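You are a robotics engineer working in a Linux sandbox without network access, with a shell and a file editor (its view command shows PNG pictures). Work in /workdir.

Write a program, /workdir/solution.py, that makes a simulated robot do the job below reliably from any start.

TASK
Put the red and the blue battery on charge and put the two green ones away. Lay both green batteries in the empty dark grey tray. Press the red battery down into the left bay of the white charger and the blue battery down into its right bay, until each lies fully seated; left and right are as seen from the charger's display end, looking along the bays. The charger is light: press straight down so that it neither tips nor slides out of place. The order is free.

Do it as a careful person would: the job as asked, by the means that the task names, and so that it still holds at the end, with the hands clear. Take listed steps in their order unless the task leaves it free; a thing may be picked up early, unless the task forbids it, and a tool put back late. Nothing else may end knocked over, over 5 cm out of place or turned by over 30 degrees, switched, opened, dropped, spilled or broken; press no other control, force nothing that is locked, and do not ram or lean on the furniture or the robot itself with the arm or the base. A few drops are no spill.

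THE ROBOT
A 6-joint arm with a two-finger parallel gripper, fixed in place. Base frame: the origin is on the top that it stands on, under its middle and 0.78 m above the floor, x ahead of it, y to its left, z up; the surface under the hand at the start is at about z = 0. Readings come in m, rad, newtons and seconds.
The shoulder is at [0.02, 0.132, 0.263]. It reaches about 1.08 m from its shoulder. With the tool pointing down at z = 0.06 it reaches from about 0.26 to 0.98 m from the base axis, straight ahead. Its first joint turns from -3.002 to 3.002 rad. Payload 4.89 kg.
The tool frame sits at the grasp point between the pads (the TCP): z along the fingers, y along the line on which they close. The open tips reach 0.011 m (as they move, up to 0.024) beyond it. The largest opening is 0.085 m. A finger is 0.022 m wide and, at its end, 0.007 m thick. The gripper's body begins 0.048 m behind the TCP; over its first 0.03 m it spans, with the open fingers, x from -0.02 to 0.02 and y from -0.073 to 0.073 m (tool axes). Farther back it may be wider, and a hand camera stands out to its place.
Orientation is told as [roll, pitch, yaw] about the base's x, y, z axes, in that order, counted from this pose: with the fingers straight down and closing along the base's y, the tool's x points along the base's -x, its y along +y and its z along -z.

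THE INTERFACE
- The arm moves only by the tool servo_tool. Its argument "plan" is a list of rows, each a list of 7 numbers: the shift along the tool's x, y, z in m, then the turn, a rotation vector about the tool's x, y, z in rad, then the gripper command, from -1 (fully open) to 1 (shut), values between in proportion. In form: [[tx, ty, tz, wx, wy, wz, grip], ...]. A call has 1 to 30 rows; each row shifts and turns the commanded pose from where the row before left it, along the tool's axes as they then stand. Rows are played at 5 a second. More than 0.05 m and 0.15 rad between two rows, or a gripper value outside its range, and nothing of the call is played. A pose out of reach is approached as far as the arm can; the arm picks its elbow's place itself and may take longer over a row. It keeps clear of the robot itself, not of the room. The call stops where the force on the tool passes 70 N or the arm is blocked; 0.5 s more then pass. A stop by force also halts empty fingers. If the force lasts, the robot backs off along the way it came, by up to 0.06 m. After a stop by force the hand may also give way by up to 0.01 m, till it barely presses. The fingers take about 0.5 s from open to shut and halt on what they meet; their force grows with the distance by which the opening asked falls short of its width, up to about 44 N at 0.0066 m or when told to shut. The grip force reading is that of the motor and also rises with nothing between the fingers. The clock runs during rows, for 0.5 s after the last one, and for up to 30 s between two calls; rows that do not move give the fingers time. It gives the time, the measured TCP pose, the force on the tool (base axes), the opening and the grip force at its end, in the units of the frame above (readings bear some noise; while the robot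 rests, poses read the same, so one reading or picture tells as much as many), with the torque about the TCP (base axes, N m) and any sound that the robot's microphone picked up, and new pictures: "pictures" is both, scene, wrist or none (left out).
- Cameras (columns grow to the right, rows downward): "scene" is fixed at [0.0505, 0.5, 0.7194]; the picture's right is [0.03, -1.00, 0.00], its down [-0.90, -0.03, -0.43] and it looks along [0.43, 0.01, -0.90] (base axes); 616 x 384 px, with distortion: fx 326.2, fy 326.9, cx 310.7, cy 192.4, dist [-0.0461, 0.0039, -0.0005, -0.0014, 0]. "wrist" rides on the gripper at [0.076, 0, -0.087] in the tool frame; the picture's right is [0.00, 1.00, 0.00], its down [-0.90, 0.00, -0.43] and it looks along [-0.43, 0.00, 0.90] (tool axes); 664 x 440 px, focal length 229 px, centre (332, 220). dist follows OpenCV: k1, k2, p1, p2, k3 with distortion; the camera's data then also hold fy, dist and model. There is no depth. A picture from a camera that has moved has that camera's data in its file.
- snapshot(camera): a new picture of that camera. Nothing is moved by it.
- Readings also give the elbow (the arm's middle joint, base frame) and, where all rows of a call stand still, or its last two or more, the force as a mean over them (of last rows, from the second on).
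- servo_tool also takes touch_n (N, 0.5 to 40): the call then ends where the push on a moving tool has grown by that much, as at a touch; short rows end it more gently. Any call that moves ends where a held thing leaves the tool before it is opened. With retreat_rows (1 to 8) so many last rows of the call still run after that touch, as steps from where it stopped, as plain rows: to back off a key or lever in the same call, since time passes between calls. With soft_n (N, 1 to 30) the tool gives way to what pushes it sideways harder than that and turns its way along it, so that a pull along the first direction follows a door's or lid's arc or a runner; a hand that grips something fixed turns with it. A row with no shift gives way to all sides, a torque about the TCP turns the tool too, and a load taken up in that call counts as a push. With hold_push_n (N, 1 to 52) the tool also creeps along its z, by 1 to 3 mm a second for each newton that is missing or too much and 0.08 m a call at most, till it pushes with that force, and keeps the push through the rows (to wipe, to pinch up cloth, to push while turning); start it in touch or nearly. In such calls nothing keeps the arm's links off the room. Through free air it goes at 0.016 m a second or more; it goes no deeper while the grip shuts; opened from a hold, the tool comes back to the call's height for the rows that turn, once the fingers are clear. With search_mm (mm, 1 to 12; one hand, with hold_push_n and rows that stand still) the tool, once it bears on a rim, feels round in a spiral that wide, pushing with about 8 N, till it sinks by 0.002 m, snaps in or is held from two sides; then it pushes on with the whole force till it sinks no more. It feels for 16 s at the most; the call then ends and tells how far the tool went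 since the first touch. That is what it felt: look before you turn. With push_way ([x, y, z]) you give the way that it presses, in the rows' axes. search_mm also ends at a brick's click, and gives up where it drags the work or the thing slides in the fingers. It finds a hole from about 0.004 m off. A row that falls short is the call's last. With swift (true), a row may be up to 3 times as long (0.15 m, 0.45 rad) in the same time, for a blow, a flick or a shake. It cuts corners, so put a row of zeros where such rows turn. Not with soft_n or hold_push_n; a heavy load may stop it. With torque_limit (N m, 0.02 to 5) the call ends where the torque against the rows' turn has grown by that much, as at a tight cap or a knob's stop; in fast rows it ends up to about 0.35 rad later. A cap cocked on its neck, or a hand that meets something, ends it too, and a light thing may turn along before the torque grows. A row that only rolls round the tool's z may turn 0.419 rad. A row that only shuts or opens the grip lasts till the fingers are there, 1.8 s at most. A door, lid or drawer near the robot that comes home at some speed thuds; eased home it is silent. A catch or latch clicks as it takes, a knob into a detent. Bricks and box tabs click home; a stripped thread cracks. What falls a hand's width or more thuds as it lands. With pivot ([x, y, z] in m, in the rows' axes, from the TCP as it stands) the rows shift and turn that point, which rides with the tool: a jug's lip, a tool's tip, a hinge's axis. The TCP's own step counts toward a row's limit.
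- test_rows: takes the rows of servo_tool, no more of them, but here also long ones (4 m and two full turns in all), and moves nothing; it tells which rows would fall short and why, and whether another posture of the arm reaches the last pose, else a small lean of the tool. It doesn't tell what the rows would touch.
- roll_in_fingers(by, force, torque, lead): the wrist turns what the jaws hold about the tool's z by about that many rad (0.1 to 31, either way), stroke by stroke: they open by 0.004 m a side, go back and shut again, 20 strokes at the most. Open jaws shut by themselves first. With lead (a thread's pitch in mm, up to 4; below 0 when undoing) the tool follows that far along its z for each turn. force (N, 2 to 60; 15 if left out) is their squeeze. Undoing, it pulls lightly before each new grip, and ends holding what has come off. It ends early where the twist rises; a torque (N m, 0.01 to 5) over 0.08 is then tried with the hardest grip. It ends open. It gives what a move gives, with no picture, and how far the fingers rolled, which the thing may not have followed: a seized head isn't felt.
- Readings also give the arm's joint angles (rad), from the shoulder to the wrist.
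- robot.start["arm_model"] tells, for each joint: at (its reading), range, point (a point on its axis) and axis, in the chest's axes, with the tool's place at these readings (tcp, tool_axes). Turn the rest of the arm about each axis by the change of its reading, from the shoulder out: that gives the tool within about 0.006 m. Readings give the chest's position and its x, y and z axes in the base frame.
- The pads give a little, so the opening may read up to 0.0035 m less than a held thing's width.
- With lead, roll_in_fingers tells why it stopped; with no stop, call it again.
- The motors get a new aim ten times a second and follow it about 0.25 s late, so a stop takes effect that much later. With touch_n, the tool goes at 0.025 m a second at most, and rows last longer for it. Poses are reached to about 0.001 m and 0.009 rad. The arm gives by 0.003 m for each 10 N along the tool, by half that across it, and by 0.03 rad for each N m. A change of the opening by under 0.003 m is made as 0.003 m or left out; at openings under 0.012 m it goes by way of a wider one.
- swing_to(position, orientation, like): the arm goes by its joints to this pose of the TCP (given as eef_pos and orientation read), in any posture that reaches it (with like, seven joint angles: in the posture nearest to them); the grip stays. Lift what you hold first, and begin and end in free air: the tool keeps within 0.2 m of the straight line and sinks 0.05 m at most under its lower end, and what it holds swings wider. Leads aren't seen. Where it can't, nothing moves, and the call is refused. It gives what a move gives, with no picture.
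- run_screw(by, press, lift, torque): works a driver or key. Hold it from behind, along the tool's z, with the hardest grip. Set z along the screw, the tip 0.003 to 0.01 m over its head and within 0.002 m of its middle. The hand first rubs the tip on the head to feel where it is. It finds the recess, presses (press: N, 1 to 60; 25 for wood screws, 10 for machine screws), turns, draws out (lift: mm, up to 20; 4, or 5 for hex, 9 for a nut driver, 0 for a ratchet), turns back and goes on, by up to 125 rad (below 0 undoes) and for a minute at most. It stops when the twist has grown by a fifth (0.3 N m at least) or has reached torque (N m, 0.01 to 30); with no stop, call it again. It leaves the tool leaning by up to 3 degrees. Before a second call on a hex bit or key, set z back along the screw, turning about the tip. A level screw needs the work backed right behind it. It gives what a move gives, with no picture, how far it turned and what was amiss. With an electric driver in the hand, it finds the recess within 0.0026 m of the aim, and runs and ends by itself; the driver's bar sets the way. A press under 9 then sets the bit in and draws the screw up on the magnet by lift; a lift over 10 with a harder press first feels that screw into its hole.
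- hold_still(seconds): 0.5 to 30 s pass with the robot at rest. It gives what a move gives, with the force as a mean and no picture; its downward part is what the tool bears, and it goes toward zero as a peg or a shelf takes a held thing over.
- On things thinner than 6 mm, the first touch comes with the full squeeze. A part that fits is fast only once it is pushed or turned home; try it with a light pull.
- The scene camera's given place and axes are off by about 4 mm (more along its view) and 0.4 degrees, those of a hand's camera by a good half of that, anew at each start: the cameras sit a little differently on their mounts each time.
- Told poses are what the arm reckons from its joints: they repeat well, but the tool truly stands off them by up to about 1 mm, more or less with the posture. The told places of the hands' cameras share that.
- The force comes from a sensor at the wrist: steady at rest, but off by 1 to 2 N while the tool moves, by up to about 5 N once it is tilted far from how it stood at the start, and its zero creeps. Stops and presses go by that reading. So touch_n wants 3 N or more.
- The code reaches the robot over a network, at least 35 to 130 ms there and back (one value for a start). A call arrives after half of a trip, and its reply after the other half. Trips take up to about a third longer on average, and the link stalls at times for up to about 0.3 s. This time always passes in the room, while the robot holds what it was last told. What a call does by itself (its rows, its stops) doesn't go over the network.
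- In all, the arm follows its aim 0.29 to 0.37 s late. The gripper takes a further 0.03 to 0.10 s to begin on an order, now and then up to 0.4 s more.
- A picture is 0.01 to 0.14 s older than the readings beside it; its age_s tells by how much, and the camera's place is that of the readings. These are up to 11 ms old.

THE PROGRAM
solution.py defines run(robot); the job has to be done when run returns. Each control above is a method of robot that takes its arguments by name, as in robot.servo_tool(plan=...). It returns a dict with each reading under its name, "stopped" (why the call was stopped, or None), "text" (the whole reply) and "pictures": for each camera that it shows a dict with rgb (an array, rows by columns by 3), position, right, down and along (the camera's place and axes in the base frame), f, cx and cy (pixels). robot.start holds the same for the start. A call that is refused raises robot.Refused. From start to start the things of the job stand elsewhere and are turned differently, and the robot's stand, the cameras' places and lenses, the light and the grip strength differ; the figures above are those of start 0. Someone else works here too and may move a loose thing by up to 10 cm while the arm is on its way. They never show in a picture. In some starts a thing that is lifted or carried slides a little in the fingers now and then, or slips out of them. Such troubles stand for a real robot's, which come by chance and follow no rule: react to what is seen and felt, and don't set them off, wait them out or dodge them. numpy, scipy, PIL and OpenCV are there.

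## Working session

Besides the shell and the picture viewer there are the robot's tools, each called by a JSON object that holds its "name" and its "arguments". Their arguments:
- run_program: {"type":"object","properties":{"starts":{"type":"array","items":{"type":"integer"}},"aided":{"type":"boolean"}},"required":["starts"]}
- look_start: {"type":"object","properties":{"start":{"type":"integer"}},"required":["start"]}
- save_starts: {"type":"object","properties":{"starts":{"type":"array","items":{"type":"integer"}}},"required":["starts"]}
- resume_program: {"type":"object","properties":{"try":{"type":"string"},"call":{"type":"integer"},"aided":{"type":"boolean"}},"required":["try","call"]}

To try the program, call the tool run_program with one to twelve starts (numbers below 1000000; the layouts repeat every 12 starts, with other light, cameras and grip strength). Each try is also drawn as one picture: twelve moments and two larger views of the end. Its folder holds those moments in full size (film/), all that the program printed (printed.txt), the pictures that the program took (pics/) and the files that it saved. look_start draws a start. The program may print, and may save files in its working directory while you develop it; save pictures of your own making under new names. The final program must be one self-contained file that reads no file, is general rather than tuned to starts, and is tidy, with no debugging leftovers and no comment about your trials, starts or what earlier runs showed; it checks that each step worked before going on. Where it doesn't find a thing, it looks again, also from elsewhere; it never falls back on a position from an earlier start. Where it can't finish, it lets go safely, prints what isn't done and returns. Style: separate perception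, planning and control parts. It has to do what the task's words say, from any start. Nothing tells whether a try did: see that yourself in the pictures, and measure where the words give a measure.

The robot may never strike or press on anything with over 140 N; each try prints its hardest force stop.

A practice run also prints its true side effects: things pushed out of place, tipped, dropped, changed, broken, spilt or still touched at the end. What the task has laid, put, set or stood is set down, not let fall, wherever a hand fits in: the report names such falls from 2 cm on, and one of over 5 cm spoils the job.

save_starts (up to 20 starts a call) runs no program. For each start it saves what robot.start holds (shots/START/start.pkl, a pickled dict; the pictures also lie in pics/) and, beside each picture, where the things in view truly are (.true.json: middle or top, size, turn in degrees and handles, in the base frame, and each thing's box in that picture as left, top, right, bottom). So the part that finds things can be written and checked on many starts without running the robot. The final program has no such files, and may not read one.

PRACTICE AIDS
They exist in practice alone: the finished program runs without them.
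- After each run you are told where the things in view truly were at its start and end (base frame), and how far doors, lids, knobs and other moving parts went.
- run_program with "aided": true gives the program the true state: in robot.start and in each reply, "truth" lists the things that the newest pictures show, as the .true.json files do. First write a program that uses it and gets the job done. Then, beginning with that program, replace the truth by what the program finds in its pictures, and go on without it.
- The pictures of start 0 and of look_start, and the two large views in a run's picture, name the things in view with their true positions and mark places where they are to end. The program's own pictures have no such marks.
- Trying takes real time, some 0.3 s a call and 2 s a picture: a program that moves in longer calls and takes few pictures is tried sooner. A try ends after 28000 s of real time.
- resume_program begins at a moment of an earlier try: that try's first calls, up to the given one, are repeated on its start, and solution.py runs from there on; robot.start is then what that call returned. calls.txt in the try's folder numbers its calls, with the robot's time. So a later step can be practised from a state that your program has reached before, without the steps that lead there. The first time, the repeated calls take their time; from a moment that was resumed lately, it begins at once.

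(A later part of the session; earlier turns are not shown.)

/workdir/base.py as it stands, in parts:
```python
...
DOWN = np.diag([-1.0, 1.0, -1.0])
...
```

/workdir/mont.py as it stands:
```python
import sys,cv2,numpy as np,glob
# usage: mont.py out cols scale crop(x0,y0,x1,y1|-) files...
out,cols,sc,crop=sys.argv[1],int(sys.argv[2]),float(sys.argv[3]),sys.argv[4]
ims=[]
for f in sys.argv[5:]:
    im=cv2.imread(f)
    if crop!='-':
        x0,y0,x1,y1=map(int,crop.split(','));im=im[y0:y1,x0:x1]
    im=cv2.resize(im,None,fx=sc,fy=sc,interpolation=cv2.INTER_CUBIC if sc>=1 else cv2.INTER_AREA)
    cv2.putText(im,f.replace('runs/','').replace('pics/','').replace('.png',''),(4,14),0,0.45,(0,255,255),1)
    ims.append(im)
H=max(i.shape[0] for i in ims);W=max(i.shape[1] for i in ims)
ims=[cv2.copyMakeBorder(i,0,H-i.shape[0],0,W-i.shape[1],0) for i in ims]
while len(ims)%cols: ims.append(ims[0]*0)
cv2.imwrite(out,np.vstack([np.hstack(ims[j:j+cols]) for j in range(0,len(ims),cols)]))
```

```bash
cd /workdir; grep -v "battery charger" runs/003_start0/printed.txt | sed 's/ {} \[.*//' | awk '/aa battery/{printf " |%s",substr($0,16);next}{printf "\n%s",$0}' | cut -c1-260;  P=runs/003_start0/pics; ls $P | grep wrist.png | tr '\n' ' '
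```

```text
 ->[0.143 0.729 0.08 ] t 3.6 [0.1423, 0.7289, 0.0803] [-0.003, 0.0, -0.347] F [-0.1, -0.9, 0.3] T [0.12, -0.01, -0.01] op 0.0348 0.0 stop None
 ->[0.143 0.729 0.06 ] t 4.5 [0.1436, 0.7292, 0.0597] [-0.001, 0.002, -0.347] F [-0.4, 0.0, -0.1] T [0.02, -0.06, 0.02] op 0.0348 0.0 stop None
 ->[0.143 0.729 0.027] t 6.0 [0.1432, 0.7295, 0.0271] [-0.001, 0.002, -0.347] F [0.1, -0.1, 0.6] T [0.03, 0.01, 0.01] op 0.0348 0.0 stop None
grip t 7.1 [0.1433, 0.7295, 0.0272] [-0.002, 0.0, -0.356] F [0.0, -0.3, 0.6] T [0.07, -0.03, -0.01] op 0.014 44.1 stop None | [0.143, 0.73, 0.007] 160.0 1 [0.0, 0.015] | [0.166, 0.629, 0.007] -40.0 0 [0.0, 0.015]
 ->[0.143 0.729 0.08 ] t 8.3 [0.1421, 0.7284, 0.0796] [0.009, -0.005, -0.347] F [-0.2, -0.1, -0.6] T [0.02, -0.05, 0.01] op 0.014 43.9 stop None | [0.142, 0.729, 0.06] 160.0 2 [0.052, 0.067] | [0.166, 0.629, 0.007] -40.0 0 [0.0, 0.015]
 ->[0.286 0.748 0.08 ] t 9.9 [0.286, 0.7478, 0.0799] [-0.002, 0.007, -0.002] F [-0.5, -0.5, 0.0] T [0.06, -0.09, -0.02] op 0.014 44.5 stop None
 ->[0.286 0.748 0.062] t 11.4 [0.2857, 0.749, 0.0616] [-0.002, -0.004, 0.007] F [0.4, -0.3, 0.2] T [0.05, 0.05, 0.0] op 0.014 44.1 stop None | [0.286, 0.749, 0.043] -180.0 0 [0.036, 0.05] | [0.166, 0.629, 0.007] -40.0 0 [0.0, 0.015]
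 ->[0.286 0.748 0.04 ] t 14.6 [0.2859, 0.7488, 0.0523] [-0.002, -0.004, -0.002] F [0.2, 0.0, 1.2] T [0.03, 0.02, 0.01] op 0.014 43.7 stop stopped in row 13: the force on the tool changed by as much as was asked; the commanded pose now lies on the row's line, a
time_s: 14.6
eef_pos: [0.2859, 0.7488, 0.0523]
orientation: [-0.002, -0.004, -0.002]
force: [0.2, 0.0, 1.2]
torque: [0.03, 0.02, 0.01]
opening: 0.014
gripper_force: 43.7
joint angles: [1.107, 0.944, 0.0, 1.215, 2.159, 1.574, 1.108]
elbow: [0.208, 0.311, 0.5119]
joints allow a turn about the tool's z of: [1.92, -4.014]
chest position: [0.0, 0.0001, 0.263]
chest axes: [[1.0, 0.0, 0.0], [0.0, 1.0, 0.0], [0.0, 0.0, 1.0]]
stopped in row 13: the force on the tool changed by as much as was asked; the commanded pose now lies on the row's line, as far along as the tool got
grip t 15.7 [0.2859, 0.7488, 0.0522] [-0.002, -0.004, -0.002] F [0.3, -0.6, 0.6] T [0.12, 0.03, 0.0] op 0.0196 0.1 stop None | [0.286, 0.749, 0.027] 180.0 4 [0.02, 0.035] | [0.166, 0.629, 0.007] -40.0 0 [0.0, 0.015]
 ->[0.286 0.748 0.075] t 17.0 [0.2869, 0.7478, 0.0755] [0.0, 0.005, -0.002] F [-0.5, -0.5, 0.2] T [0.07, -0.07, -0.03] op 0.0196 0.1 stop None | [0.286, 0.749, 0.027] 180.0 4 [0.02, 0.035] | [0.166, 0.629, 0.007] -40.0 0 [0.0, 0.015]
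grip t 18.1 [0.2869, 0.7478, 0.0755] [0.0, 0.005, -0.002] F [-0.5, -0.4, 0.2] T [0.06, -0.08, -0.03] op 0.0 35.3 stop None
 ->[0.278 0.748 0.07 ] t 19.4 [0.2774, 0.7475, 0.0699] [0.0, -0.004, 0.007] F [0.1, -0.4, 0.1] T [0.08, 0.02, 0.0] op 0.0 35.3 stop None
 ->[0.278 0.748 0.045] t 23.0 [0.2775, 0.7481, 0.058] [0.0, -0.002, -0.002] F [-0.1, -0.5, 1.5] T [0.1, 0.0, -0.01] op 0.0 35.3 stop stopped in row 15: the force on the tool changed by as much as was asked; the commanded pose now lies on the row's line, as far
press t 23.9 [0.2775, 0.7482, 0.0579] [0.002, -0.003, -0.002] F [0.3, -0.1, 2.9] T [0.08, 0.06, -0.01] op 0.0 35.4 stop None | [0.286, 0.75, 0.027] 180.0 10 [0.019, 0.035] | [0.166, 0.629, 0.007] -40.0 0 [0.0, 0.015]
press t 24.8 [0.2776, 0.7484, 0.0578] [0.002, -0.002, -0.002] F [-0.3, -0.2, 5.1] T [0.03, 0.02, 0.0] op 0.0 34.5 stop None | [0.286, 0.75, 0.027] 180.0 12 [0.018, 0.036] | [0.166, 0.629, 0.007] -40.0 0 [0.0, 0.015]
press t 25.7 [0.2776, 0.7486, 0.0577] [0.002, -0.002, -0.002] F [-0.8, -1.4, 7.4] T [0.06, 0.0, -0.01] op 0.0 33.9 stop None | [0.286, 0.75, 0.027] 180.0 13 [0.018, 0.036] | [0.166, 0.629, 0.007] -40.0 0 [0.0, 0.015]
press t 26.6 [0.2776, 0.7485, 0.0577] [0.004, -0.003, -0.001] F [-1.1, 0.4, 8.7] T [0.1, 0.0, -0.01] op 0.0 33.9 stop None | [0.286, 0.75, 0.027] 180.0 13 [0.018, 0.036] | [0.166, 0.629, 0.007] -40.0 0 [0.0, 0.015]
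press t 27.5 [0.2776, 0.7485, 0.0576] [0.005, -0.003, -0.001] F [-1.2, -0.3, 10.7] T [0.12, 0.03, -0.02] op 0.0 34.3 stop None | [0.286, 0.75, 0.027] 180.0 13 [0.018, 0.036] | [0.166, 0.629, 0.007] -40.0 0 [0.0, 0.015]
press t 28.4 [0.2776, 0.7485, 0.0576] [0.005, -0.003, -0.001] F [-1.1, -1.1, 12.7] T [0.11, 0.09, 0.0] op 0.0 34.2 stop None | [0.286, 0.75, 0.027] 180.0 13 [0.018, 0.036] | [0.166, 0.629, 0.007] -40.0 0 [0.0, 0.015]
press t 29.3 [0.2777, 0.7485, 0.0576] [0.005, -0.002, -0.001] F [-1.6, -1.5, 15.3] T [0.04, 0.08, -0.01] op 0.0 33.6 stop None | [0.286, 0.75, 0.027] 180.0 13 [0.018, 0.036] | [0.166, 0.629, 0.007] -40.0 0 [0.0, 0.015]
press t 30.2 [0.2777, 0.7485, 0.0576] [0.005, -0.003, -0.001] F [-2.4, -2.7, 16.8] T [0.08, 0.02, -0.02] op 0.0 33.6 stop None | [0.286, 0.75, 0.027] 180.0 13 [0.018, 0.036] | [0.166, 0.629, 0.007] -40.0 0 [0.0, 0.015]
press t 31.1 [0.2777, 0.7486, 0.0576] [0.005, -0.003, -0.001] F [-2.3, -3.0, 18.7] T [0.06, -0.03, -0.01] op 0.0 34.1 stop None | [0.286, 0.75, 0.027] 180.0 13 [0.018, 0.036] | [0.166, 0.629, 0.007] -40.0 0 [0.0, 0.015]
press t 32.0 [0.2778, 0.7487, 0.0577] [0.005, -0.003, -0.001] F [-2.4, -3.8, 21.1] T [0.02, 0.13, 0.0] op 0.0 33.6 stop None | [0.286, 0.75, 0.027] 180.0 13 [0.018, 0.036] | [0.166, 0.629, 0.007] -40.0 0 [0.0, 0.015]
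press t 33.0 [0.2778, 0.7488, 0.0576] [0.005, -0.003, -0.001] F [-0.2, -4.5, 23.0] T [0.05, 0.13, 0.01] op 0.0 34.1 stop None | [0.286, 0.75, 0.027] 180.0 14 [0.018, 0.036] | [0.166, 0.629, 0.007] -40.0 0 [0.0, 0.015]
press t 34.1 [0.2778, 0.7488, 0.0576] [0.005, -0.003, -0.001] F [-0.8, -4.7, 24.8] T [-0.03, 0.1, 0.01] op 0.0 34.0 stop None | [0.286, 0.75, 0.027] 180.0 14 [0.018, 0.036] | [0.166, 0.629, 0.007] -40.0 0 [0.0, 0.015]
press t 35.0 [0.2778, 0.7489, 0.0576] [0.005, -0.003, -0.001] F [-0.9, -5.7, 26.4] T [-0.01, 0.12, 0.01] op 0.0 34.1 stop None | [0.287, 0.75, 0.027] 180.0 14 [0.018, 0.036] | [0.166, 0.629, 0.007] -40.0 0 [0.0, 0.015]
press t 35.9 [0.2779, 0.749, 0.0576] [0.005, -0.003, -0.001] F [-1.1, -6.6, 28.9] T [-0.01, 0.15, 0.0] op 0.0 34.0 stop None | [0.287, 0.75, 0.027] 180.0 14 [0.018, 0.036] | [0.166, 0.629, 0.007] -40.0 0 [0.0, 0.015]
press t 36.8 [0.2779, 0.7491, 0.0576] [0.005, -0.003, -0.001] F [-1.7, -7.4, 30.9] T [-0.02, 0.07, 0.0] op 0.0 33.7 stop None | [0.287, 0.75, 0.027] 180.0 14 [0.018, 0.036] | [0.166, 0.629, 0.007] -40.0 0 [0.0, 0.015]
 ->[0.278 0.748 0.08 ] t 38.1 [0.2772, 0.7469, 0.0651] [-0.005, 0.005, -0.003] F [0.2, -0.1, 0.2] T [0.02, 0.02, -0.03] op 0.0 35.4 stop None
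grip t 39.4 [0.2775, 0.7469, 0.0652] [-0.005, 0.005, -0.003] F [0.0, -0.7, 0.0] T [0.1, 0.01, -0.03] op 0.0852 0.1 stop None | [0.286, 0.749, 0.027] -180.0 13 [0.018, 0.036] | [0.166, 0.629, 0.007] -40.0 0 [0.0, 0.015]
 ->[0.166 0.629 0.08 ] t 41.3 [0.1664, 0.6288, 0.0793] [0.007, 0.003, -0.698] F [0.5, -0.4, 0.0] T [0.06, 0.08, 0.01] op 0.0352 0.1 stop None
 ->[0.166 0.629 0.06 ] t 42.2 [0.1656, 0.6294, 0.0605] [-0.002, -0.003, -0.696] F [0.3, -0.1, 0.2] T [0.02, 0.05, 0.0] op 0.0352 0.1 stop None
 ->[0.166 0.629 0.027] t 43.7 [0.1662, 0.629, 0.0267] [-0.002, -0.003, -0.696] F [0.4, -0.3, 0.3] T [0.03, 0.05, 0.01] op 0.0352 0.1 stop None
grip t 45.0 [0.1661, 0.629, 0.0268] [-0.002, -0.003, -0.696] F [-0.3, -0.3, 1.2] T [0.0, -0.05, 0.01] op 0.014 43.7 stop None | [0.286, 0.749, 0.027] -180.0 13 [0.018, 0.036] | [0.166, 0.629, 0.007] -40.0 1 [0.0, 0.015]
 ->[0.166 0.629 0.08 ] t 46.1 [0.1657, 0.6285, 0.0801] [0.003, 0.003, -0.696] F [-0.2, -0.5, -0.4] T [0.07, -0.04, -0.02] op 0.014 44.1 stop None | [0.286, 0.749, 0.027] -180.0 13 [0.018, 0.036] | [0.166, 0.628, 0.061] -40.0 1 [0.053, 0.068]
 ->[0.285 0.712 0.08 ] t 48.2 [0.2857, 0.7115, 0.0796] [0.004, 0.002, -0.007] F [0.4, -0.6, 0.0] T [0.11, 0.04, -0.02] op 0.014 43.8 stop None
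 ->[0.285 0.712 0.062] t 49.7 [0.2851, 0.7119, 0.0621] [-0.007, -0.002, 0.002] F [-0.2, -0.8, 0.0] T [0.11, -0.05, 0.0] op 0.014 44.1 stop None | [0.286, 0.749, 0.027] -180.0 13 [0.018, 0.036] | [0.285, 0.712, 0.044] 0.0 0 [0.036, 0.051]
 ->[0.285 0.712 0.04 ] t 52.8 [0.285, 0.712, 0.0524] [0.002, -0.002, 0.002] F [-0.1, -0.4, 1.0] T [0.07, 0.0, 0.0] op 0.014 44.1 stop stopped in row 13: the force on the tool changed by as much as was asked; the commanded pose now lies on the row's line, as fa
time_s: 52.8
eef_pos: [0.285, 0.712, 0.0524]
orientation: [0.002, -0.002, 0.002]
force: [-0.1, -0.4, 1.0]
torque: [0.07, 0.0, 0.0]
opening: 0.014
gripper_force: 44.1
joint angles: [1.084, 0.873, 0.0, 1.363, 2.238, 1.571, 1.082]
elbow: [0.206, 0.291, 0.536]
joints allow a turn about the tool's z of: [1.92, -4.014]
chest position: [0.0, 0.0001, 0.263]
chest axes: [[1.0, 0.0, 0.0], [0.0, 1.0, 0.0], [0.0, 0.0, 1.0]]
stopped in row 13: the force on the tool changed by as much as was asked; the commanded pose now lies on the row's line, as far along as the tool got
grip t 53.9 [0.285, 0.712, 0.0523] [0.0, -0.002, 0.002] F [0.0, -0.3, 0.6] T [0.05, 0.0, 0.0] op 0.0196 0.1 stop None | [0.286, 0.749, 0.027] -180.0 13 [0.019, 0.036] | [0.286, 0.712, 0.027] 0.0 0 [0.02, 0.035]
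 ->[0.285 0.712 0.075] t 55.2 [0.2851, 0.712, 0.0751] [0.002, -0.002, 0.002] F [0.6, -0.5, -0.4] T [0.07, 0.08, -0.01] op 0.0196 0.0 stop None | [0.286, 0.749, 0.027] -180.0 13 [0.019, 0.036] | [0.286, 0.712, 0.027] 0.0 0 [0.02, 0.035]
grip t 56.4 [0.2851, 0.712, 0.075] [0.002, -0.002, 0.002] F [0.7, -0.5, -0.4] T [0.07, 0.1, 0.0] op 0.0 35.0 stop None
 ->[0.277 0.712 0.07 ] t 57.5 [0.2768, 0.7116, 0.07] [0.0, 0.005, 0.002] F [0.7, -0.7, 0.0] T [0.09, 0.12, 0.0] op 0.0 35.6 stop None
 ->[0.277 0.712 0.045] t 61.2 [0.2772, 0.7118, 0.0582] [0.0, 0.007, 0.001] F [0.0, -0.4, 0.8] T [0.04, 0.0, -0.01] op 0.0 35.1 stop stopped in row 16: the force on the tool changed by as much as was asked; the commanded pose now lies on the row's line, as far 
press t 62.1 [0.2772, 0.7119, 0.0581] [0.0, 0.007, 0.001] F [0.0, -0.6, 2.6] T [0.04, 0.03, -0.01] op 0.0 33.6 stop None | [0.286, 0.749, 0.027] -180.0 13 [0.019, 0.036] | [0.286, 0.711, 0.027] 0.0 9 [0.019, 0.035]
press t 63.0 [0.2773, 0.712, 0.058] [0.0, 0.007, 0.001] F [-0.2, -0.7, 4.7] T [0.03, 0.02, -0.01] op 0.0 34.1 stop None | [0.286, 0.749, 0.027] -180.0 13 [0.019, 0.036] | [0.286, 0.711, 0.027] 0.0 9 [0.019, 0.035]
press t 63.9 [0.2773, 0.7123, 0.0579] [0.001, 0.007, 0.001] F [-0.7, -1.1, 6.8] T [0.03, 0.0, -0.01] op 0.0 33.7 stop None | [0.286, 0.749, 0.027] -180.0 13 [0.019, 0.036] | [0.286, 0.711, 0.027] 0.0 8 [0.019, 0.035]
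press t 64.8 [0.2773, 0.7118, 0.0579] [0.001, 0.007, 0.001] F [-1.2, -1.0, 8.8] T [0.0, 0.0, -0.01] op 0.0 34.4 stop None | [0.286, 0.749, 0.027] -180.0 13 [0.019, 0.036] | [0.286, 0.711, 0.027] 0.0 10 [0.019, 0.035]
press t 65.8 [0.2772, 0.7124, 0.0577] [0.002, 0.005, 0.002] F [-1.4, -1.6, 11.1] T [0.01, -0.01, 0.0] op 0.0 34.2 stop None | [0.286, 0.749, 0.027] -180.0 13 [0.019, 0.036] | [0.286, 0.711, 0.027] 0.0 7 [0.019, 0.035]
press t 66.7 [0.2772, 0.7123, 0.0576] [-0.002, 0.004, 0.002] F [-1.8, -1.9, 12.6] T [0.02, 0.02, 0.0] op 0.0 33.6 stop None | [0.286, 0.749, 0.027] -180.0 13 [0.019, 0.036] | [0.286, 0.711, 0.027] 0.0 8 [0.019, 0.035]
press t 67.6 [0.2772, 0.7125, 0.0577] [-0.003, 0.004, 0.002] F [-2.3, -2.1, 14.7] T [-0.01, 0.0, 0.01] op 0.0 33.3 stop None | [0.286, 0.749, 0.027] -180.0 13 [0.019, 0.036] | [0.286, 0.711, 0.027] 0.0 7 [0.019, 0.035]
press t 68.5 [0.2772, 0.7129, 0.0577] [-0.003, 0.002, 0.002] F [-2.6, -2.5, 16.6] T [0.0, 0.03, 0.0] op 0.0 33.9 stop None | [0.286, 0.749, 0.027] -180.0 13 [0.019, 0.036] | [0.286, 0.712, 0.027] 0.0 6 [0.019, 0.035]
press t 69.4 [0.2774, 0.7133, 0.0577] [-0.003, 0.002, 0.002] F [-0.2, -2.7, 18.4] T [-0.01, 0.05, 0.0] op 0.0 33.9 stop None | [0.286, 0.749, 0.027] -180.0 13 [0.019, 0.036] | [0.286, 0.712, 0.027] 0.0 5 [0.019, 0.035]
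press t 70.3 [0.2773, 0.7128, 0.0576] [-0.002, 0.0, 0.002] F [-0.4, -2.8, 20.3] T [-0.04, 0.03, -0.02] op 0.0 33.6 stop None | [0.286, 0.749, 0.027] -180.0 13 [0.019, 0.036] | [0.286, 0.712, 0.027] 0.0 7 [0.019, 0.035]
press t 71.2 [0.2774, 0.7136, 0.0577] [-0.002, 0.002, 0.002] F [-3.4, -3.0, 23.0] T [-0.02, 0.03, -0.01] op 0.0 35.2 stop None | [0.286, 0.749, 0.027] -180.0 13 [0.019, 0.036] | [0.286, 0.712, 0.027] 0.0 3 [0.02, 0.035]
press t 72.1 [0.2774, 0.7135, 0.0577] [-0.002, 0.002, 0.002] F [-1.4, -3.2, 24.7] T [-0.04, 0.01, -0.02] op 0.0 34.1 stop None | [0.286, 0.749, 0.027] -180.0 13 [0.019, 0.036] | [0.286, 0.712, 0.027] 0.0 4 [0.019, 0.035]
press t 73.0 [0.2774, 0.7135, 0.0577] [-0.002, 0.0, 0.002] F [-1.5, -3.1, 26.5] T [-0.09, 0.03, 0.01] op 0.0 34.2 stop None | [0.286, 0.749, 0.027] -180.0 13 [0.019, 0.036] | [0.286, 0.712, 0.027] 0.0 4 [0.019, 0.035]
press t 73.9 [0.2774, 0.7137, 0.0577] [0.0, 0.0, 0.002] F [-1.6, -3.2, 28.4] T [-0.09, 0.05, 0.0] op 0.0 35.6 stop None | [0.286, 0.749, 0.027] -180.0 13 [0.019, 0.036] | [0.286, 0.712, 0.027] 0.0 3 [0.02, 0.035]
press t 74.8 [0.2772, 0.7144, 0.0578] [0.0, 0.0, 0.002] F [-1.9, -2.7, 30.2] T [-0.03, 0.05, -0.01] op 0.0 35.0 stop None | [0.286, 0.749, 0.027] -180.0 13 [0.019, 0.036] | [0.286, 0.712, 0.027] 0.0 0 [0.02, 0.034]
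 ->[0.277 0.712 0.08 ] t 76.1 [0.2766, 0.7096, 0.0646] [-0.007, 0.005, 0.002] F [-0.2, -0.3, -0.2] T [0.02, -0.03, -0.02] op 0.0 35.4 stop None
grip t 77.6 [0.2765, 0.7094, 0.065] [-0.007, 0.005, -0.004] F [0.0, -0.3, -0.6] T [0.03, 0.02, -0.01] op 0.0852 0.1 stop None | [0.285, 0.748, 0.027] 180.0 12 [0.019, 0.036] | [0.285, 0.71, 0.027] 0.0 13 [0.018, 0.036]
000_wrist.png 002_wrist.png 003_wrist.png 005_wrist.png 006_wrist.png 008_wrist.png 009_wrist.png 010_wrist.png 011_wrist.png 015_wrist.png 018_wrist.png 020_wrist.png 022_wrist.png 025_wrist.png 027_wrist.png 029_wrist.png 032_wrist.png 035_wrist.png 038_wrist.png 039_wrist.png 040_wrist.png 042_wrist.png 044_wrist.png 045_wrist.png 046_wrist.png 047_wrist.png 051_wrist.png 054_wrist.png 056_wrist.png 058_wrist.png 061_wrist.png 063_wrist.png 065_wrist.png 068_wrist.png 071_wrist.png 
```

```bash
cd /workdir; P=runs/003_start0/pics; python3 mont.py v/b.png 3 2.6 215,110,455,350 $P/{003,006,008,009,010,011,038,044,071}_wrist.png; python3 -c "
import pickle,numpy as np
from base import *
for i in range(20):
    d=pickle.load(open(f'shots/{i}/start.pkl','rb')); w=d['pictures']['wrist']
    R=Rot.from_euler('xyz', d['orientation']).as_matrix() @ DOWN
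    print(i,np.round(R.T@(w['position']-d['eef_pos']),4),np.round(R.T@w['right'],4),np.round(R.T@w['along'],4),w['f'],w['cx'],w['cy'],list(w))
ims=[pickle.load(open(f'shots/{i}/start.pkl','rb'))['pictures']['wrist']['rgb'][:,:,::-1] for i in range(12)]
import cv2
cv2.imwrite('v/a.png',np.vstack([np.hstack(ims[j:j+3]) for j in (0,3,6,9)]))
"
```

```text
0 [ 0.0763 -0.0002 -0.0864] [ 0.001   1.     -0.0028] [-0.43    0.0029  0.9028] 228.7 332.0 220.0 ['position', 'right', 'down', 'along', 'f', 'cx', 'cy', 'age_s', 'rgb']
1 [ 0.0763  0.0002 -0.0865] [-2.e-04  1.e+00  0.e+00] [-4.300e-01 -1.000e-04  9.028e-01] 228.7 332.0 220.0 ['position', 'right', 'down', 'along', 'f', 'cx', 'cy', 'age_s', 'rgb']
2 [ 0.0758  0.0009 -0.0867] [-3.e-04  1.e+00  1.e-03] [-0.431  -0.0011  0.9024] 228.7 332.0 220.0 ['position', 'right', 'down', 'along', 'f', 'cx', 'cy', 'age_s', 'rgb']
3 [ 0.0763  0.0003 -0.0865] [-1.0e-04  1.0e+00 -1.2e-03] [-0.431   0.0011  0.9024] 228.7 332.0 220.0 ['position', 'right', 'down', 'along', 'f', 'cx', 'cy', 'age_s', 'rgb']
4 [ 0.0752  0.0004 -0.0865] [-2.e-04  1.e+00 -3.e-04] [-4.318e-01  1.000e-04  9.020e-01] 228.7 332.0 220.0 ['position', 'right', 'down', 'along', 'f', 'cx', 'cy', 'age_s', 'rgb']
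5 [ 0.0751  0.0006 -0.0864] [-2.e-04  1.e+00  4.e-04] [-4.308e-01 -4.000e-04  9.024e-01] 228.7 332.0 220.0 ['position', 'right', 'down', 'along', 'f', 'cx', 'cy', 'age_s', 'rgb']
6 [ 0.0763  0.0001 -0.0862] [-2.e-04  1.e+00 -2.e-04] [-4.297e-01  1.000e-04  9.029e-01] 228.7 332.0 220.0 ['position', 'right', 'down', 'along', 'f', 'cx', 'cy', 'age_s', 'rgb']
7 [ 0.0757 -0.0007 -0.0866] [ 0.0017  1.     -0.001 ] [-0.432   0.0016  0.9019] 228.7 332.0 220.0 ['position', 'right', 'down', 'along', 'f', 'cx', 'cy', 'age_s', 'rgb']
8 [ 0.0756  0.0002 -0.0867] [ 0.0012  1.     -0.001 ] [-0.4312  0.0015  0.9023] 228.7 332.0 220.0 ['position', 'right', 'down', 'along', 'f', 'cx', 'cy', 'age_s', 'rgb']
9 [ 0.076   0.0004 -0.0865] [-0.0029  1.     -0.0015] [-4.301e-01  1.000e-04  9.028e-01] 228.7 332.0 220.0 ['position', 'right', 'down', 'along', 'f', 'cx', 'cy', 'age_s', 'rgb']
10 [ 0.0754 -0.0005 -0.0863] [-1.e-03  1.e+00 -3.e-04] [-4.310e-01 -2.000e-04  9.024e-01] 228.7 332.0 220.0 ['position', 'right', 'down', 'along', 'f', 'cx', 'cy', 'age_s', 'rgb']
11 [ 0.0755 -0.0004 -0.0867] [-1.e-04  1.e+00  8.e-04] [-4.303e-01 -8.000e-04  9.027e-01] 228.7 332.0 220.0 ['position', 'right', 'down', 'along', 'f', 'cx', 'cy', 'age_s', 'rgb']
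12 [ 0.0754 -0.0002 -0.0866] [-8.e-04  1.e+00  5.e-04] [-4.303e-01 -8.000e-04  9.026e-01] 228.7 332.0 220.0 ['position', 'right', 'down', 'along', 'f', 'cx', 'cy', 'age_s', 'rgb']
13 [ 0.0764  0.     -0.0864] [ 1.e-04  1.e+00 -5.e-04] [-4.291e-01  5.000e-04  9.032e-01] 228.7 332.0 220.0 ['position', 'right', 'down', 'along', 'f', 'cx', 'cy', 'age_s', 'rgb']
14 [ 0.0763  0.0003 -0.0866] [ 2.e-04  1.e+00 -7.e-04] [-4.310e-01  7.000e-04  9.023e-01] 228.7 332.0 220.0 ['position', 'right', 'down', 'along', 'f', 'cx', 'cy', 'age_s', 'rgb']
15 [ 0.0761  0.0001 -0.0865] [-2.0e-04  1.0e+00 -3.1e-03] [-0.4308  0.0026  0.9024] 228.7 332.0 220.0 ['position', 'right', 'down', 'along', 'f', 'cx', 'cy', 'age_s', 'rgb']
16 [ 0.0749  0.     -0.0867] [5.e-04 1.e+00 5.e-04] [-4.307e-01 -2.000e-04  9.025e-01] 228.7 332.0 220.0 ['position', 'right', 'down', 'along', 'f', 'cx', 'cy', 'age_s', 'rgb']
17 [ 0.0751  0.0002 -0.0869] [-9.e-04  1.e+00  5.e-04] [-4.289e-01 -7.000e-04  9.034e-01] 228.7 332.0 220.0 ['position', 'right', 'down', 'along', 'f', 'cx', 'cy', 'age_s', 'rgb']
18 [ 0.0764 -0.0002 -0.0864] [1.0e-04 1.0e+00 2.1e-03] [-0.4302 -0.0018  0.9028] 228.7 332.0 220.0 ['position', 'right', 'down', 'along', 'f', 'cx', 'cy', 'age_s', 'rgb']
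19 [ 0.0755  0.0003 -0.0864] [8.e-04 1.e+00 6.e-04] [-4.315e-01 -2.000e-04  9.021e-01] 228.7 332.0 220.0 ['position', 'right', 'down', 'along', 'f', 'cx', 'cy', 'age_s', 'rgb']
```

View /workdir/v/b.png

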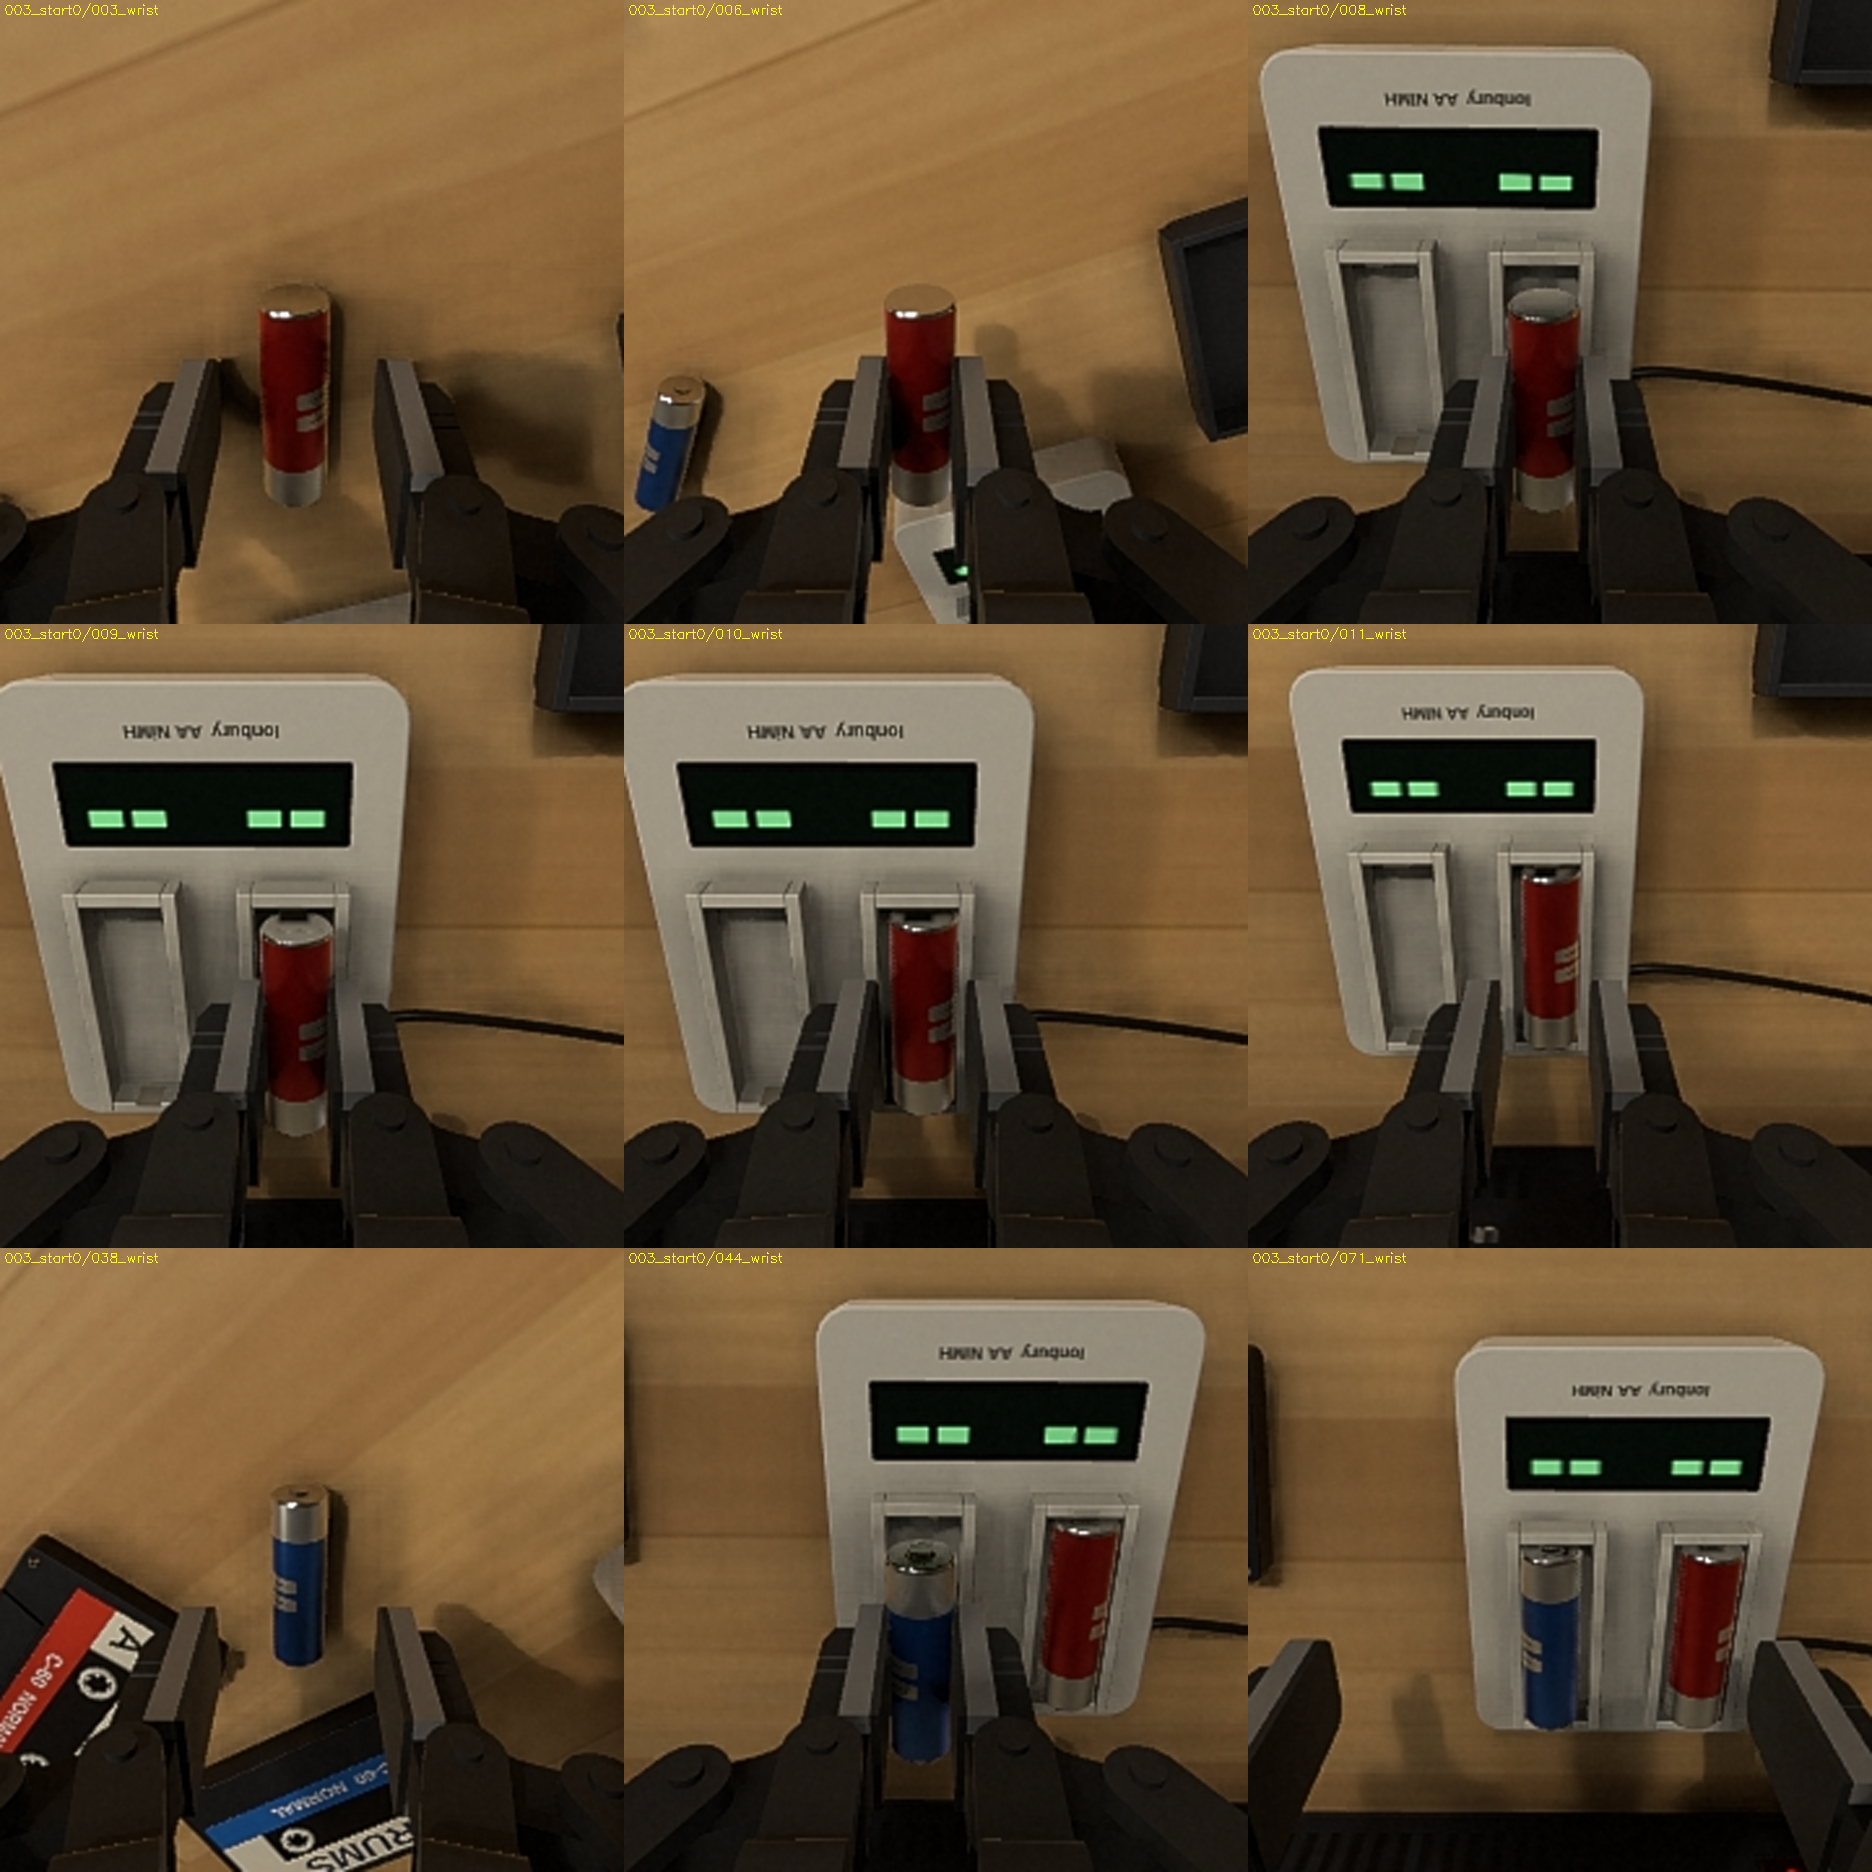

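View /workdir/v/a.png

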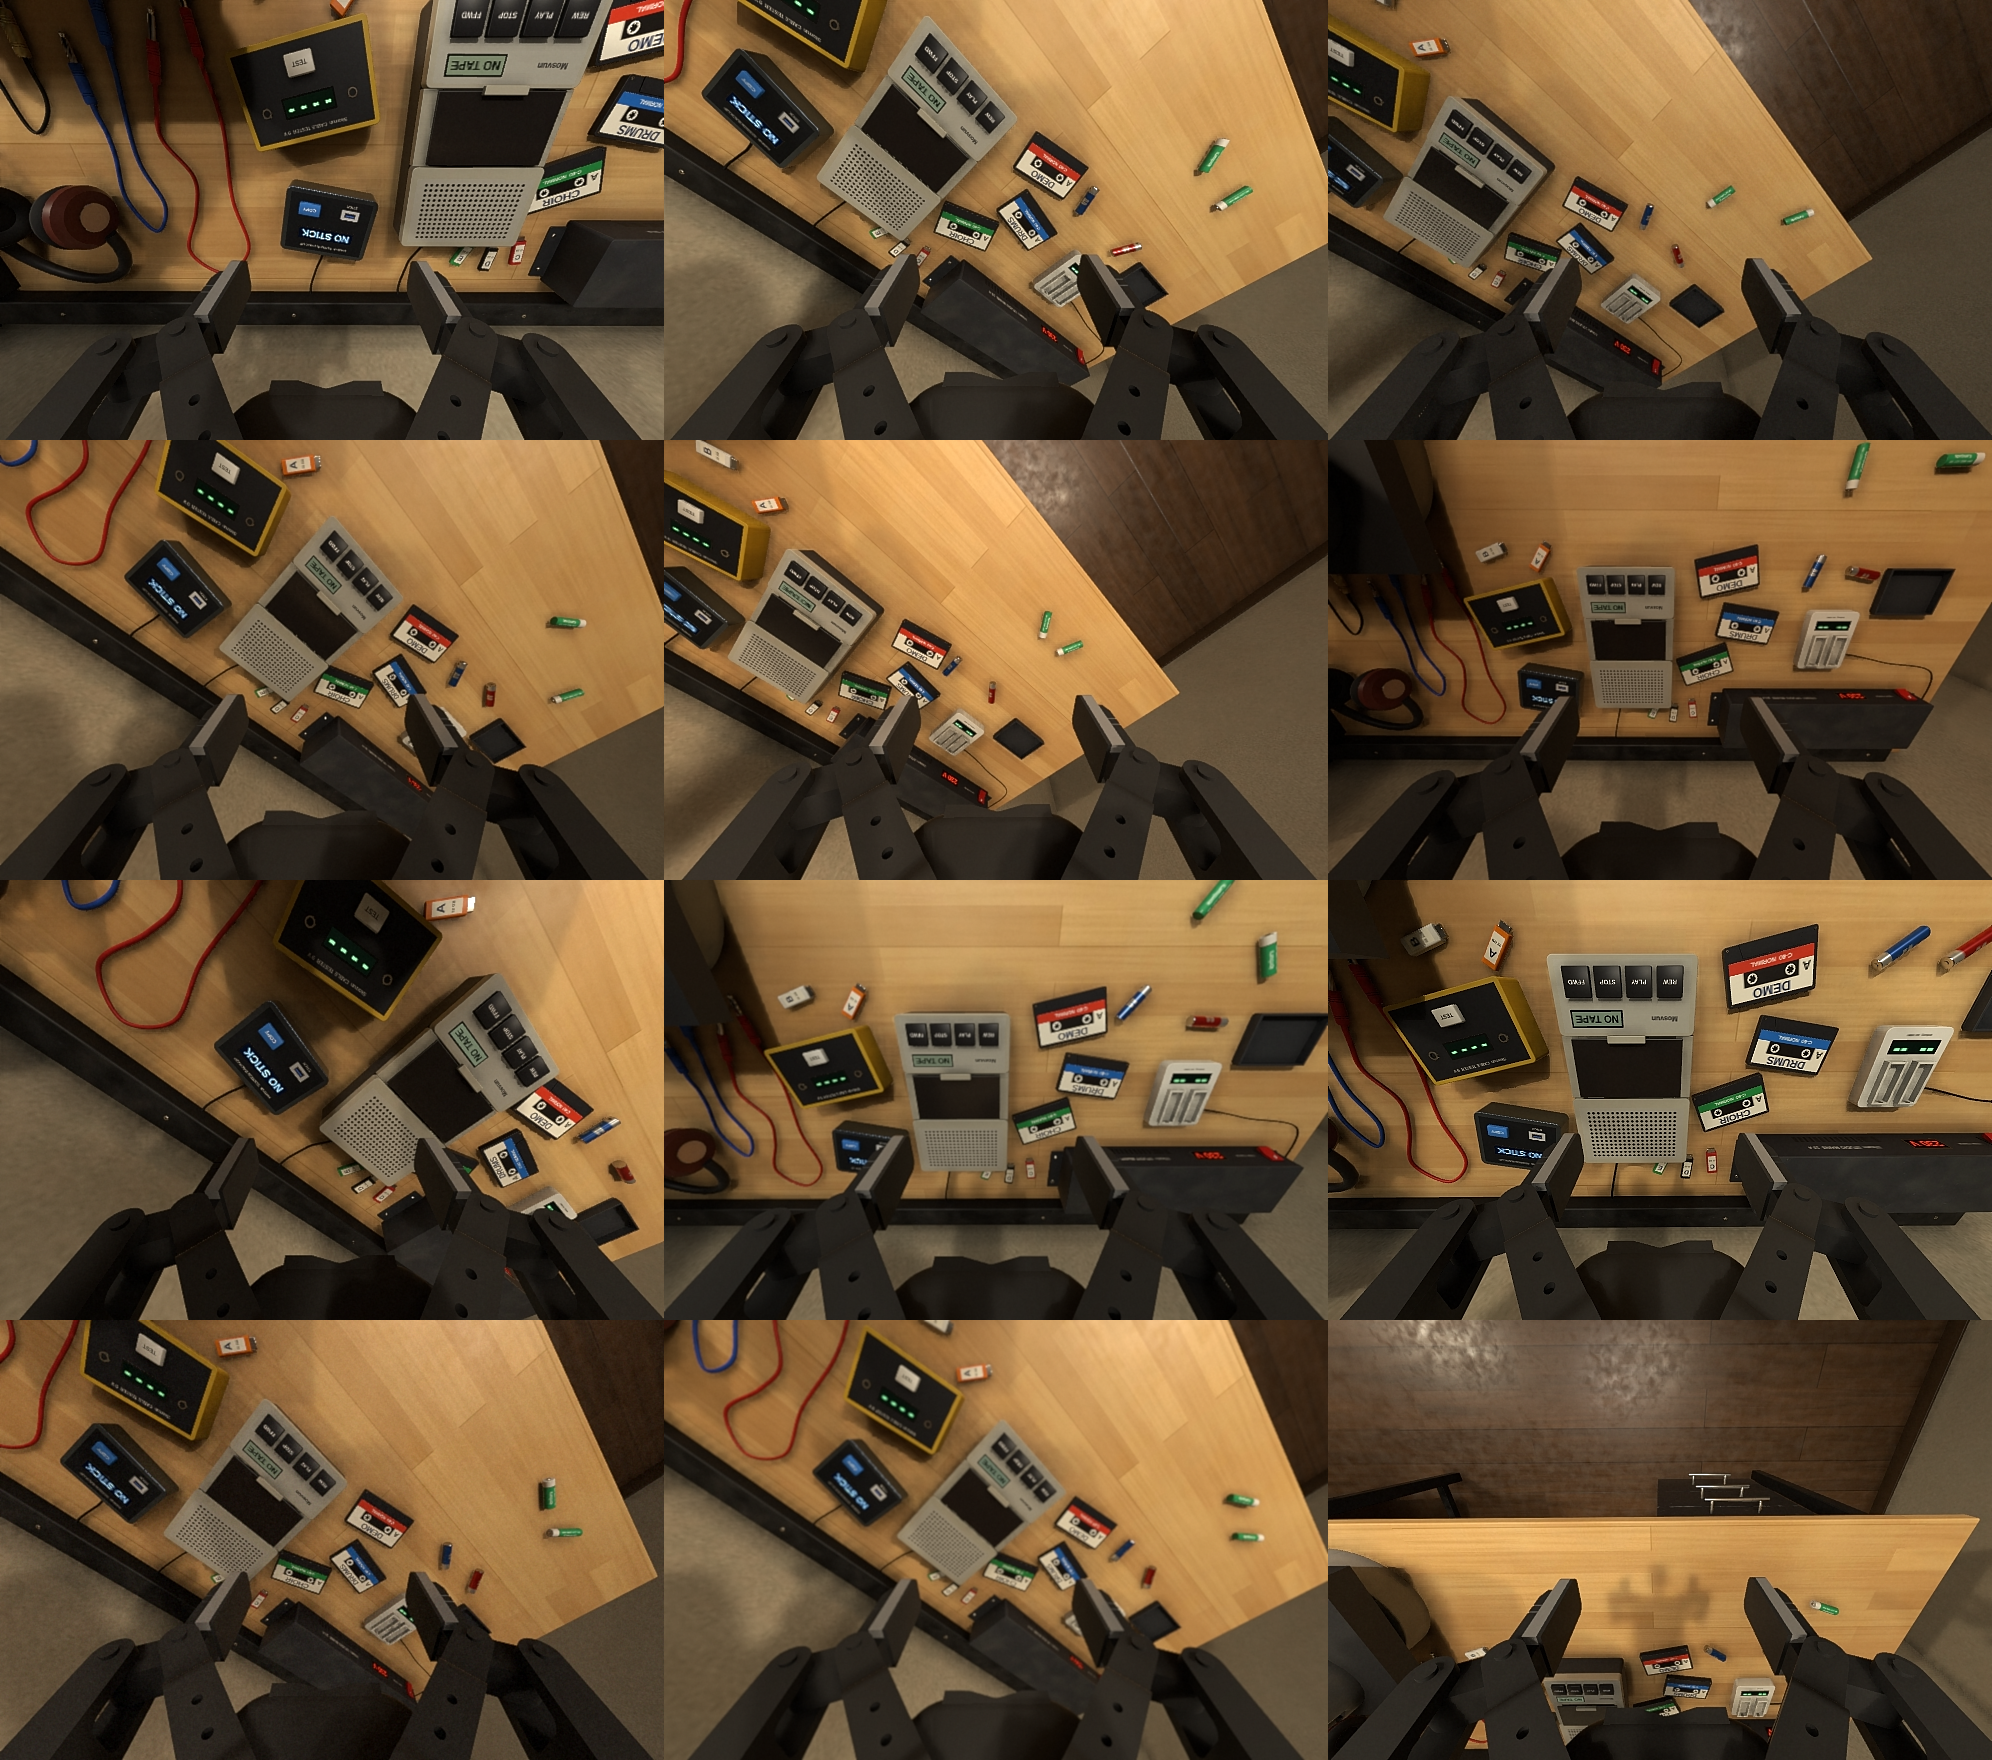

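```bash
cd /workdir; cat > geo.py <<'EOF'
import pickle,numpy as np,cv2
def ray(c,uv):
    K=np.array([[c['f'],0,c['cx']],[0,c.get('fy',c['f']),c['cy']],[0,0,1.]])
    n=cv2.undistortPoints(np.array(uv,float).reshape(-1,1,2),K,np.array(c.get('dist',np.zeros(5)),float)).reshape(-1,2)
    return n[:,:1]*c['right']+n[:,1:]*c['down']+c['along']
def S(i): return pickle.load(open(f'shots/{i}/start.pkl','rb'))
if __name__=='__main__':
    c7=S(7)['pictures']['scene']; c0=S(0)['pictures']['scene']
    r7=ray(c7,[(474,251),(374,178)]); r0=ray(c0,[(300,4)])
    A=np.array([r7[0][[0,2]],-r0[0][[0,2]]]).T
    t=np.linalg.solve(A,(c0['position']-c7['position'])[[0,2]]); print(t, r7, r0)
    c11=S(11)['pictures']['scene']; r=ray(c11,[((1830-924)/1.5,(1358-1152)/1.5),((1625-924)/1.5,(1722-1152)/1.5)])
    for rr in r:
        A=np.array([r7[0][[0,2]],-rr[[0,2]]]).T
        t=np.linalg.solve(A,(c11['position']-c7['position'])[[0,2]]); print(c7['position']+t[0]*r7[0],c11['position']+t[1]*rr)
EOF
python3 geo.py
```

```text
[0.09895274 0.05194174] [[ 0.50805256  0.95528345 -0.35073336]
 [ 0.1929052   0.99330806 -0.12706832]] [[ 0.95825029  0.05990079 -0.64891978]]
[0.33212398 0.03167339 0.52563612] [0.33212398 0.9229212  0.52563612]
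[0.3332123  0.03371975 0.5248848 ] [0.3332123  0.67676621 0.5248848 ]
```

```bash
cd /workdir; cat > base.py <<'EOF'
import pickle
import numpy as np
from scipy.spatial.transform import Rotation as Rot
DOWN = np.diag([-1.0, 1.0, -1.0])
Z=np.array([0,0,1.])
def down(yaw, lean=0.0):
    return Rot.from_euler('z', yaw).as_matrix() @ DOWN @ Rot.from_euler('y', lean).as_matrix()
def U(y): return np.array([np.cos(y),np.sin(y),0])
def gcmd(w): return float(np.clip(1 - 2 * w / 0.085, -1, 1))
class Arm:
    def __init__(s, robot):
        s.r = robot; s.last = robot.start; s.grip = -1.0; s.log=[('start',robot.start)]
        s.cp=s.p; s.cy=s.last['orientation'][2]; s.cl=0.0
    @property
    def p(s): return np.array(s.last['eef_pos'], float)
    def call(s, tag='', **kw):
        s.last = s.r.servo_tool(**kw)
        s.log.append((tag, s.last))
        l=s.last
        extra=[x for x in l['text'].split('\n')[12:]]
        print(tag, 't', l['time_s'], 'cmd',np.round(s.cp,4).tolist(), l['eef_pos'], l['orientation'], 'F', l['force'], 'op', l['opening'], l['gripper_force'], [e[:110] for e in extra])
        return l
    def yawfor(s,p,opts):
        q=np.arctan2(p[1],p[0]-0.06)-np.arcsin(0.127/np.hypot(p[0]-0.06,p[1]))
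        c=[y+k*2*np.pi for y in opts for k in(-2,-1,0,1,2)]
        c=[y for y in c if abs(y-q)<=np.pi]
        y=min(c,key=lambda y:abs(y-s.cy)+100*max(0,abs(y-q)-3.0))
        return float(np.clip(y,q-3.0,q+3.0))
    def go(s, p, yaw=None, pics='none', tag='', step=0.04, lean=0.0, settle=0, **kw):
        p=np.array(p,float); yaw=s.cy if yaw is None else yaw
        n=max(1,int(np.ceil(max(np.linalg.norm(p-s.cp)/step,np.hypot(yaw-s.cy,lean-s.cl)/0.14))))
        p0,y0,l0=s.cp,s.cy,s.cl
        rows=[]
        for k in range(n):
            R0=down(y0+(yaw-y0)*k/n,l0+(lean-l0)*k/n);R1=down(y0+(yaw-y0)*(k+1)/n,l0+(lean-l0)*(k+1)/n)
            rows.append([float(v) for v in (*(R0.T@(p-p0)/n),*Rot.from_matrix(R0.T@R1).as_rotvec(),s.grip)])
        rows+=[[0,0,0,0,0,0,s.grip]]*settle
        s.cp,s.cy,s.cl=p,yaw,lean
        while rows:
            l=s.call(tag,plan=rows[:30],pictures=pics if len(rows)<=30 else 'none',**kw); rows=rows[30:]
            if l['stopped']:
                d=p-p0; f=(s.p-p0)@d/max(d@d,1e-12)
                s.cp=p0+f*d; y=y0+(yaw-y0)*f
                if abs(yaw-y0)>1e-3: s.cy=y+(l['orientation'][2]-y+np.pi)%(2*np.pi)-np.pi
                break
        return l
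    def setgrip(s, g, pics='none', n=1, tag='grip'):
        s.grip = g
        return s.call(tag, plan=[[0,0,0,0,0,0,g]]*n, pictures=pics)
    def save(s):
        pickle.dump(s.log, open('log.pkl', 'wb'))
def show(a,names=('aa battery','rechargeable battery')):
    print('     ',' | '.join('%s %s %s %s'%(t['name'][:2],t['centre'],t['yaw'],t.get('tilt')) for t in a.last.get('truth',[]) if t['name'] in names and 'centre' in t))
EOF
cat base.py > solution.py; cat >> solution.py <<'EOF'
def run(robot):
    a = Arm(robot)
    T = robot.start['truth']
    L = [t for t in T if t['name']=='left charger bay'][0]
    c = np.array(L['top'])*[1,1,0]; yaw = np.radians(L['yaw']+90); u=U(yaw)
    a.go(c+0.12*Z,yaw)
    a.go(c+0.08*Z,yaw,step=0.01)
    rng=np.random.default_rng(0)
    for d in [0.0003]*6+[-0.0003]*8+[0.001]*3+[-0.001]*3+[0,0]:
        a.go(a.cp+d*u,tag='x%.4f'%d)
    for d in [-0.002]*5+[0.002]*3:
        a.go(a.cp+d*Z,tag='z%.4f'%d)
    a.go(c+0.12*Z)
    a.go(c+0.12*Z+0.06*u,lean=-0.9)
    a.go(c+0.095*Z+0.07*u,lean=-0.9,pics='wrist',step=0.01,touch_n=5)
    a.go(c+0.12*Z+0.06*u,lean=-0.9)
    a.go(c+0.12*Z)
    a.go(c+0.12*Z,yaw+np.pi)
    a.go(c+0.11*Z-0.09*u,lean=-0.6)
    a.go(c+0.07*Z-0.09*u,lean=-0.6,pics='wrist',step=0.01,touch_n=5)
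    a.save()
EOF
```

```text
(no output)
```

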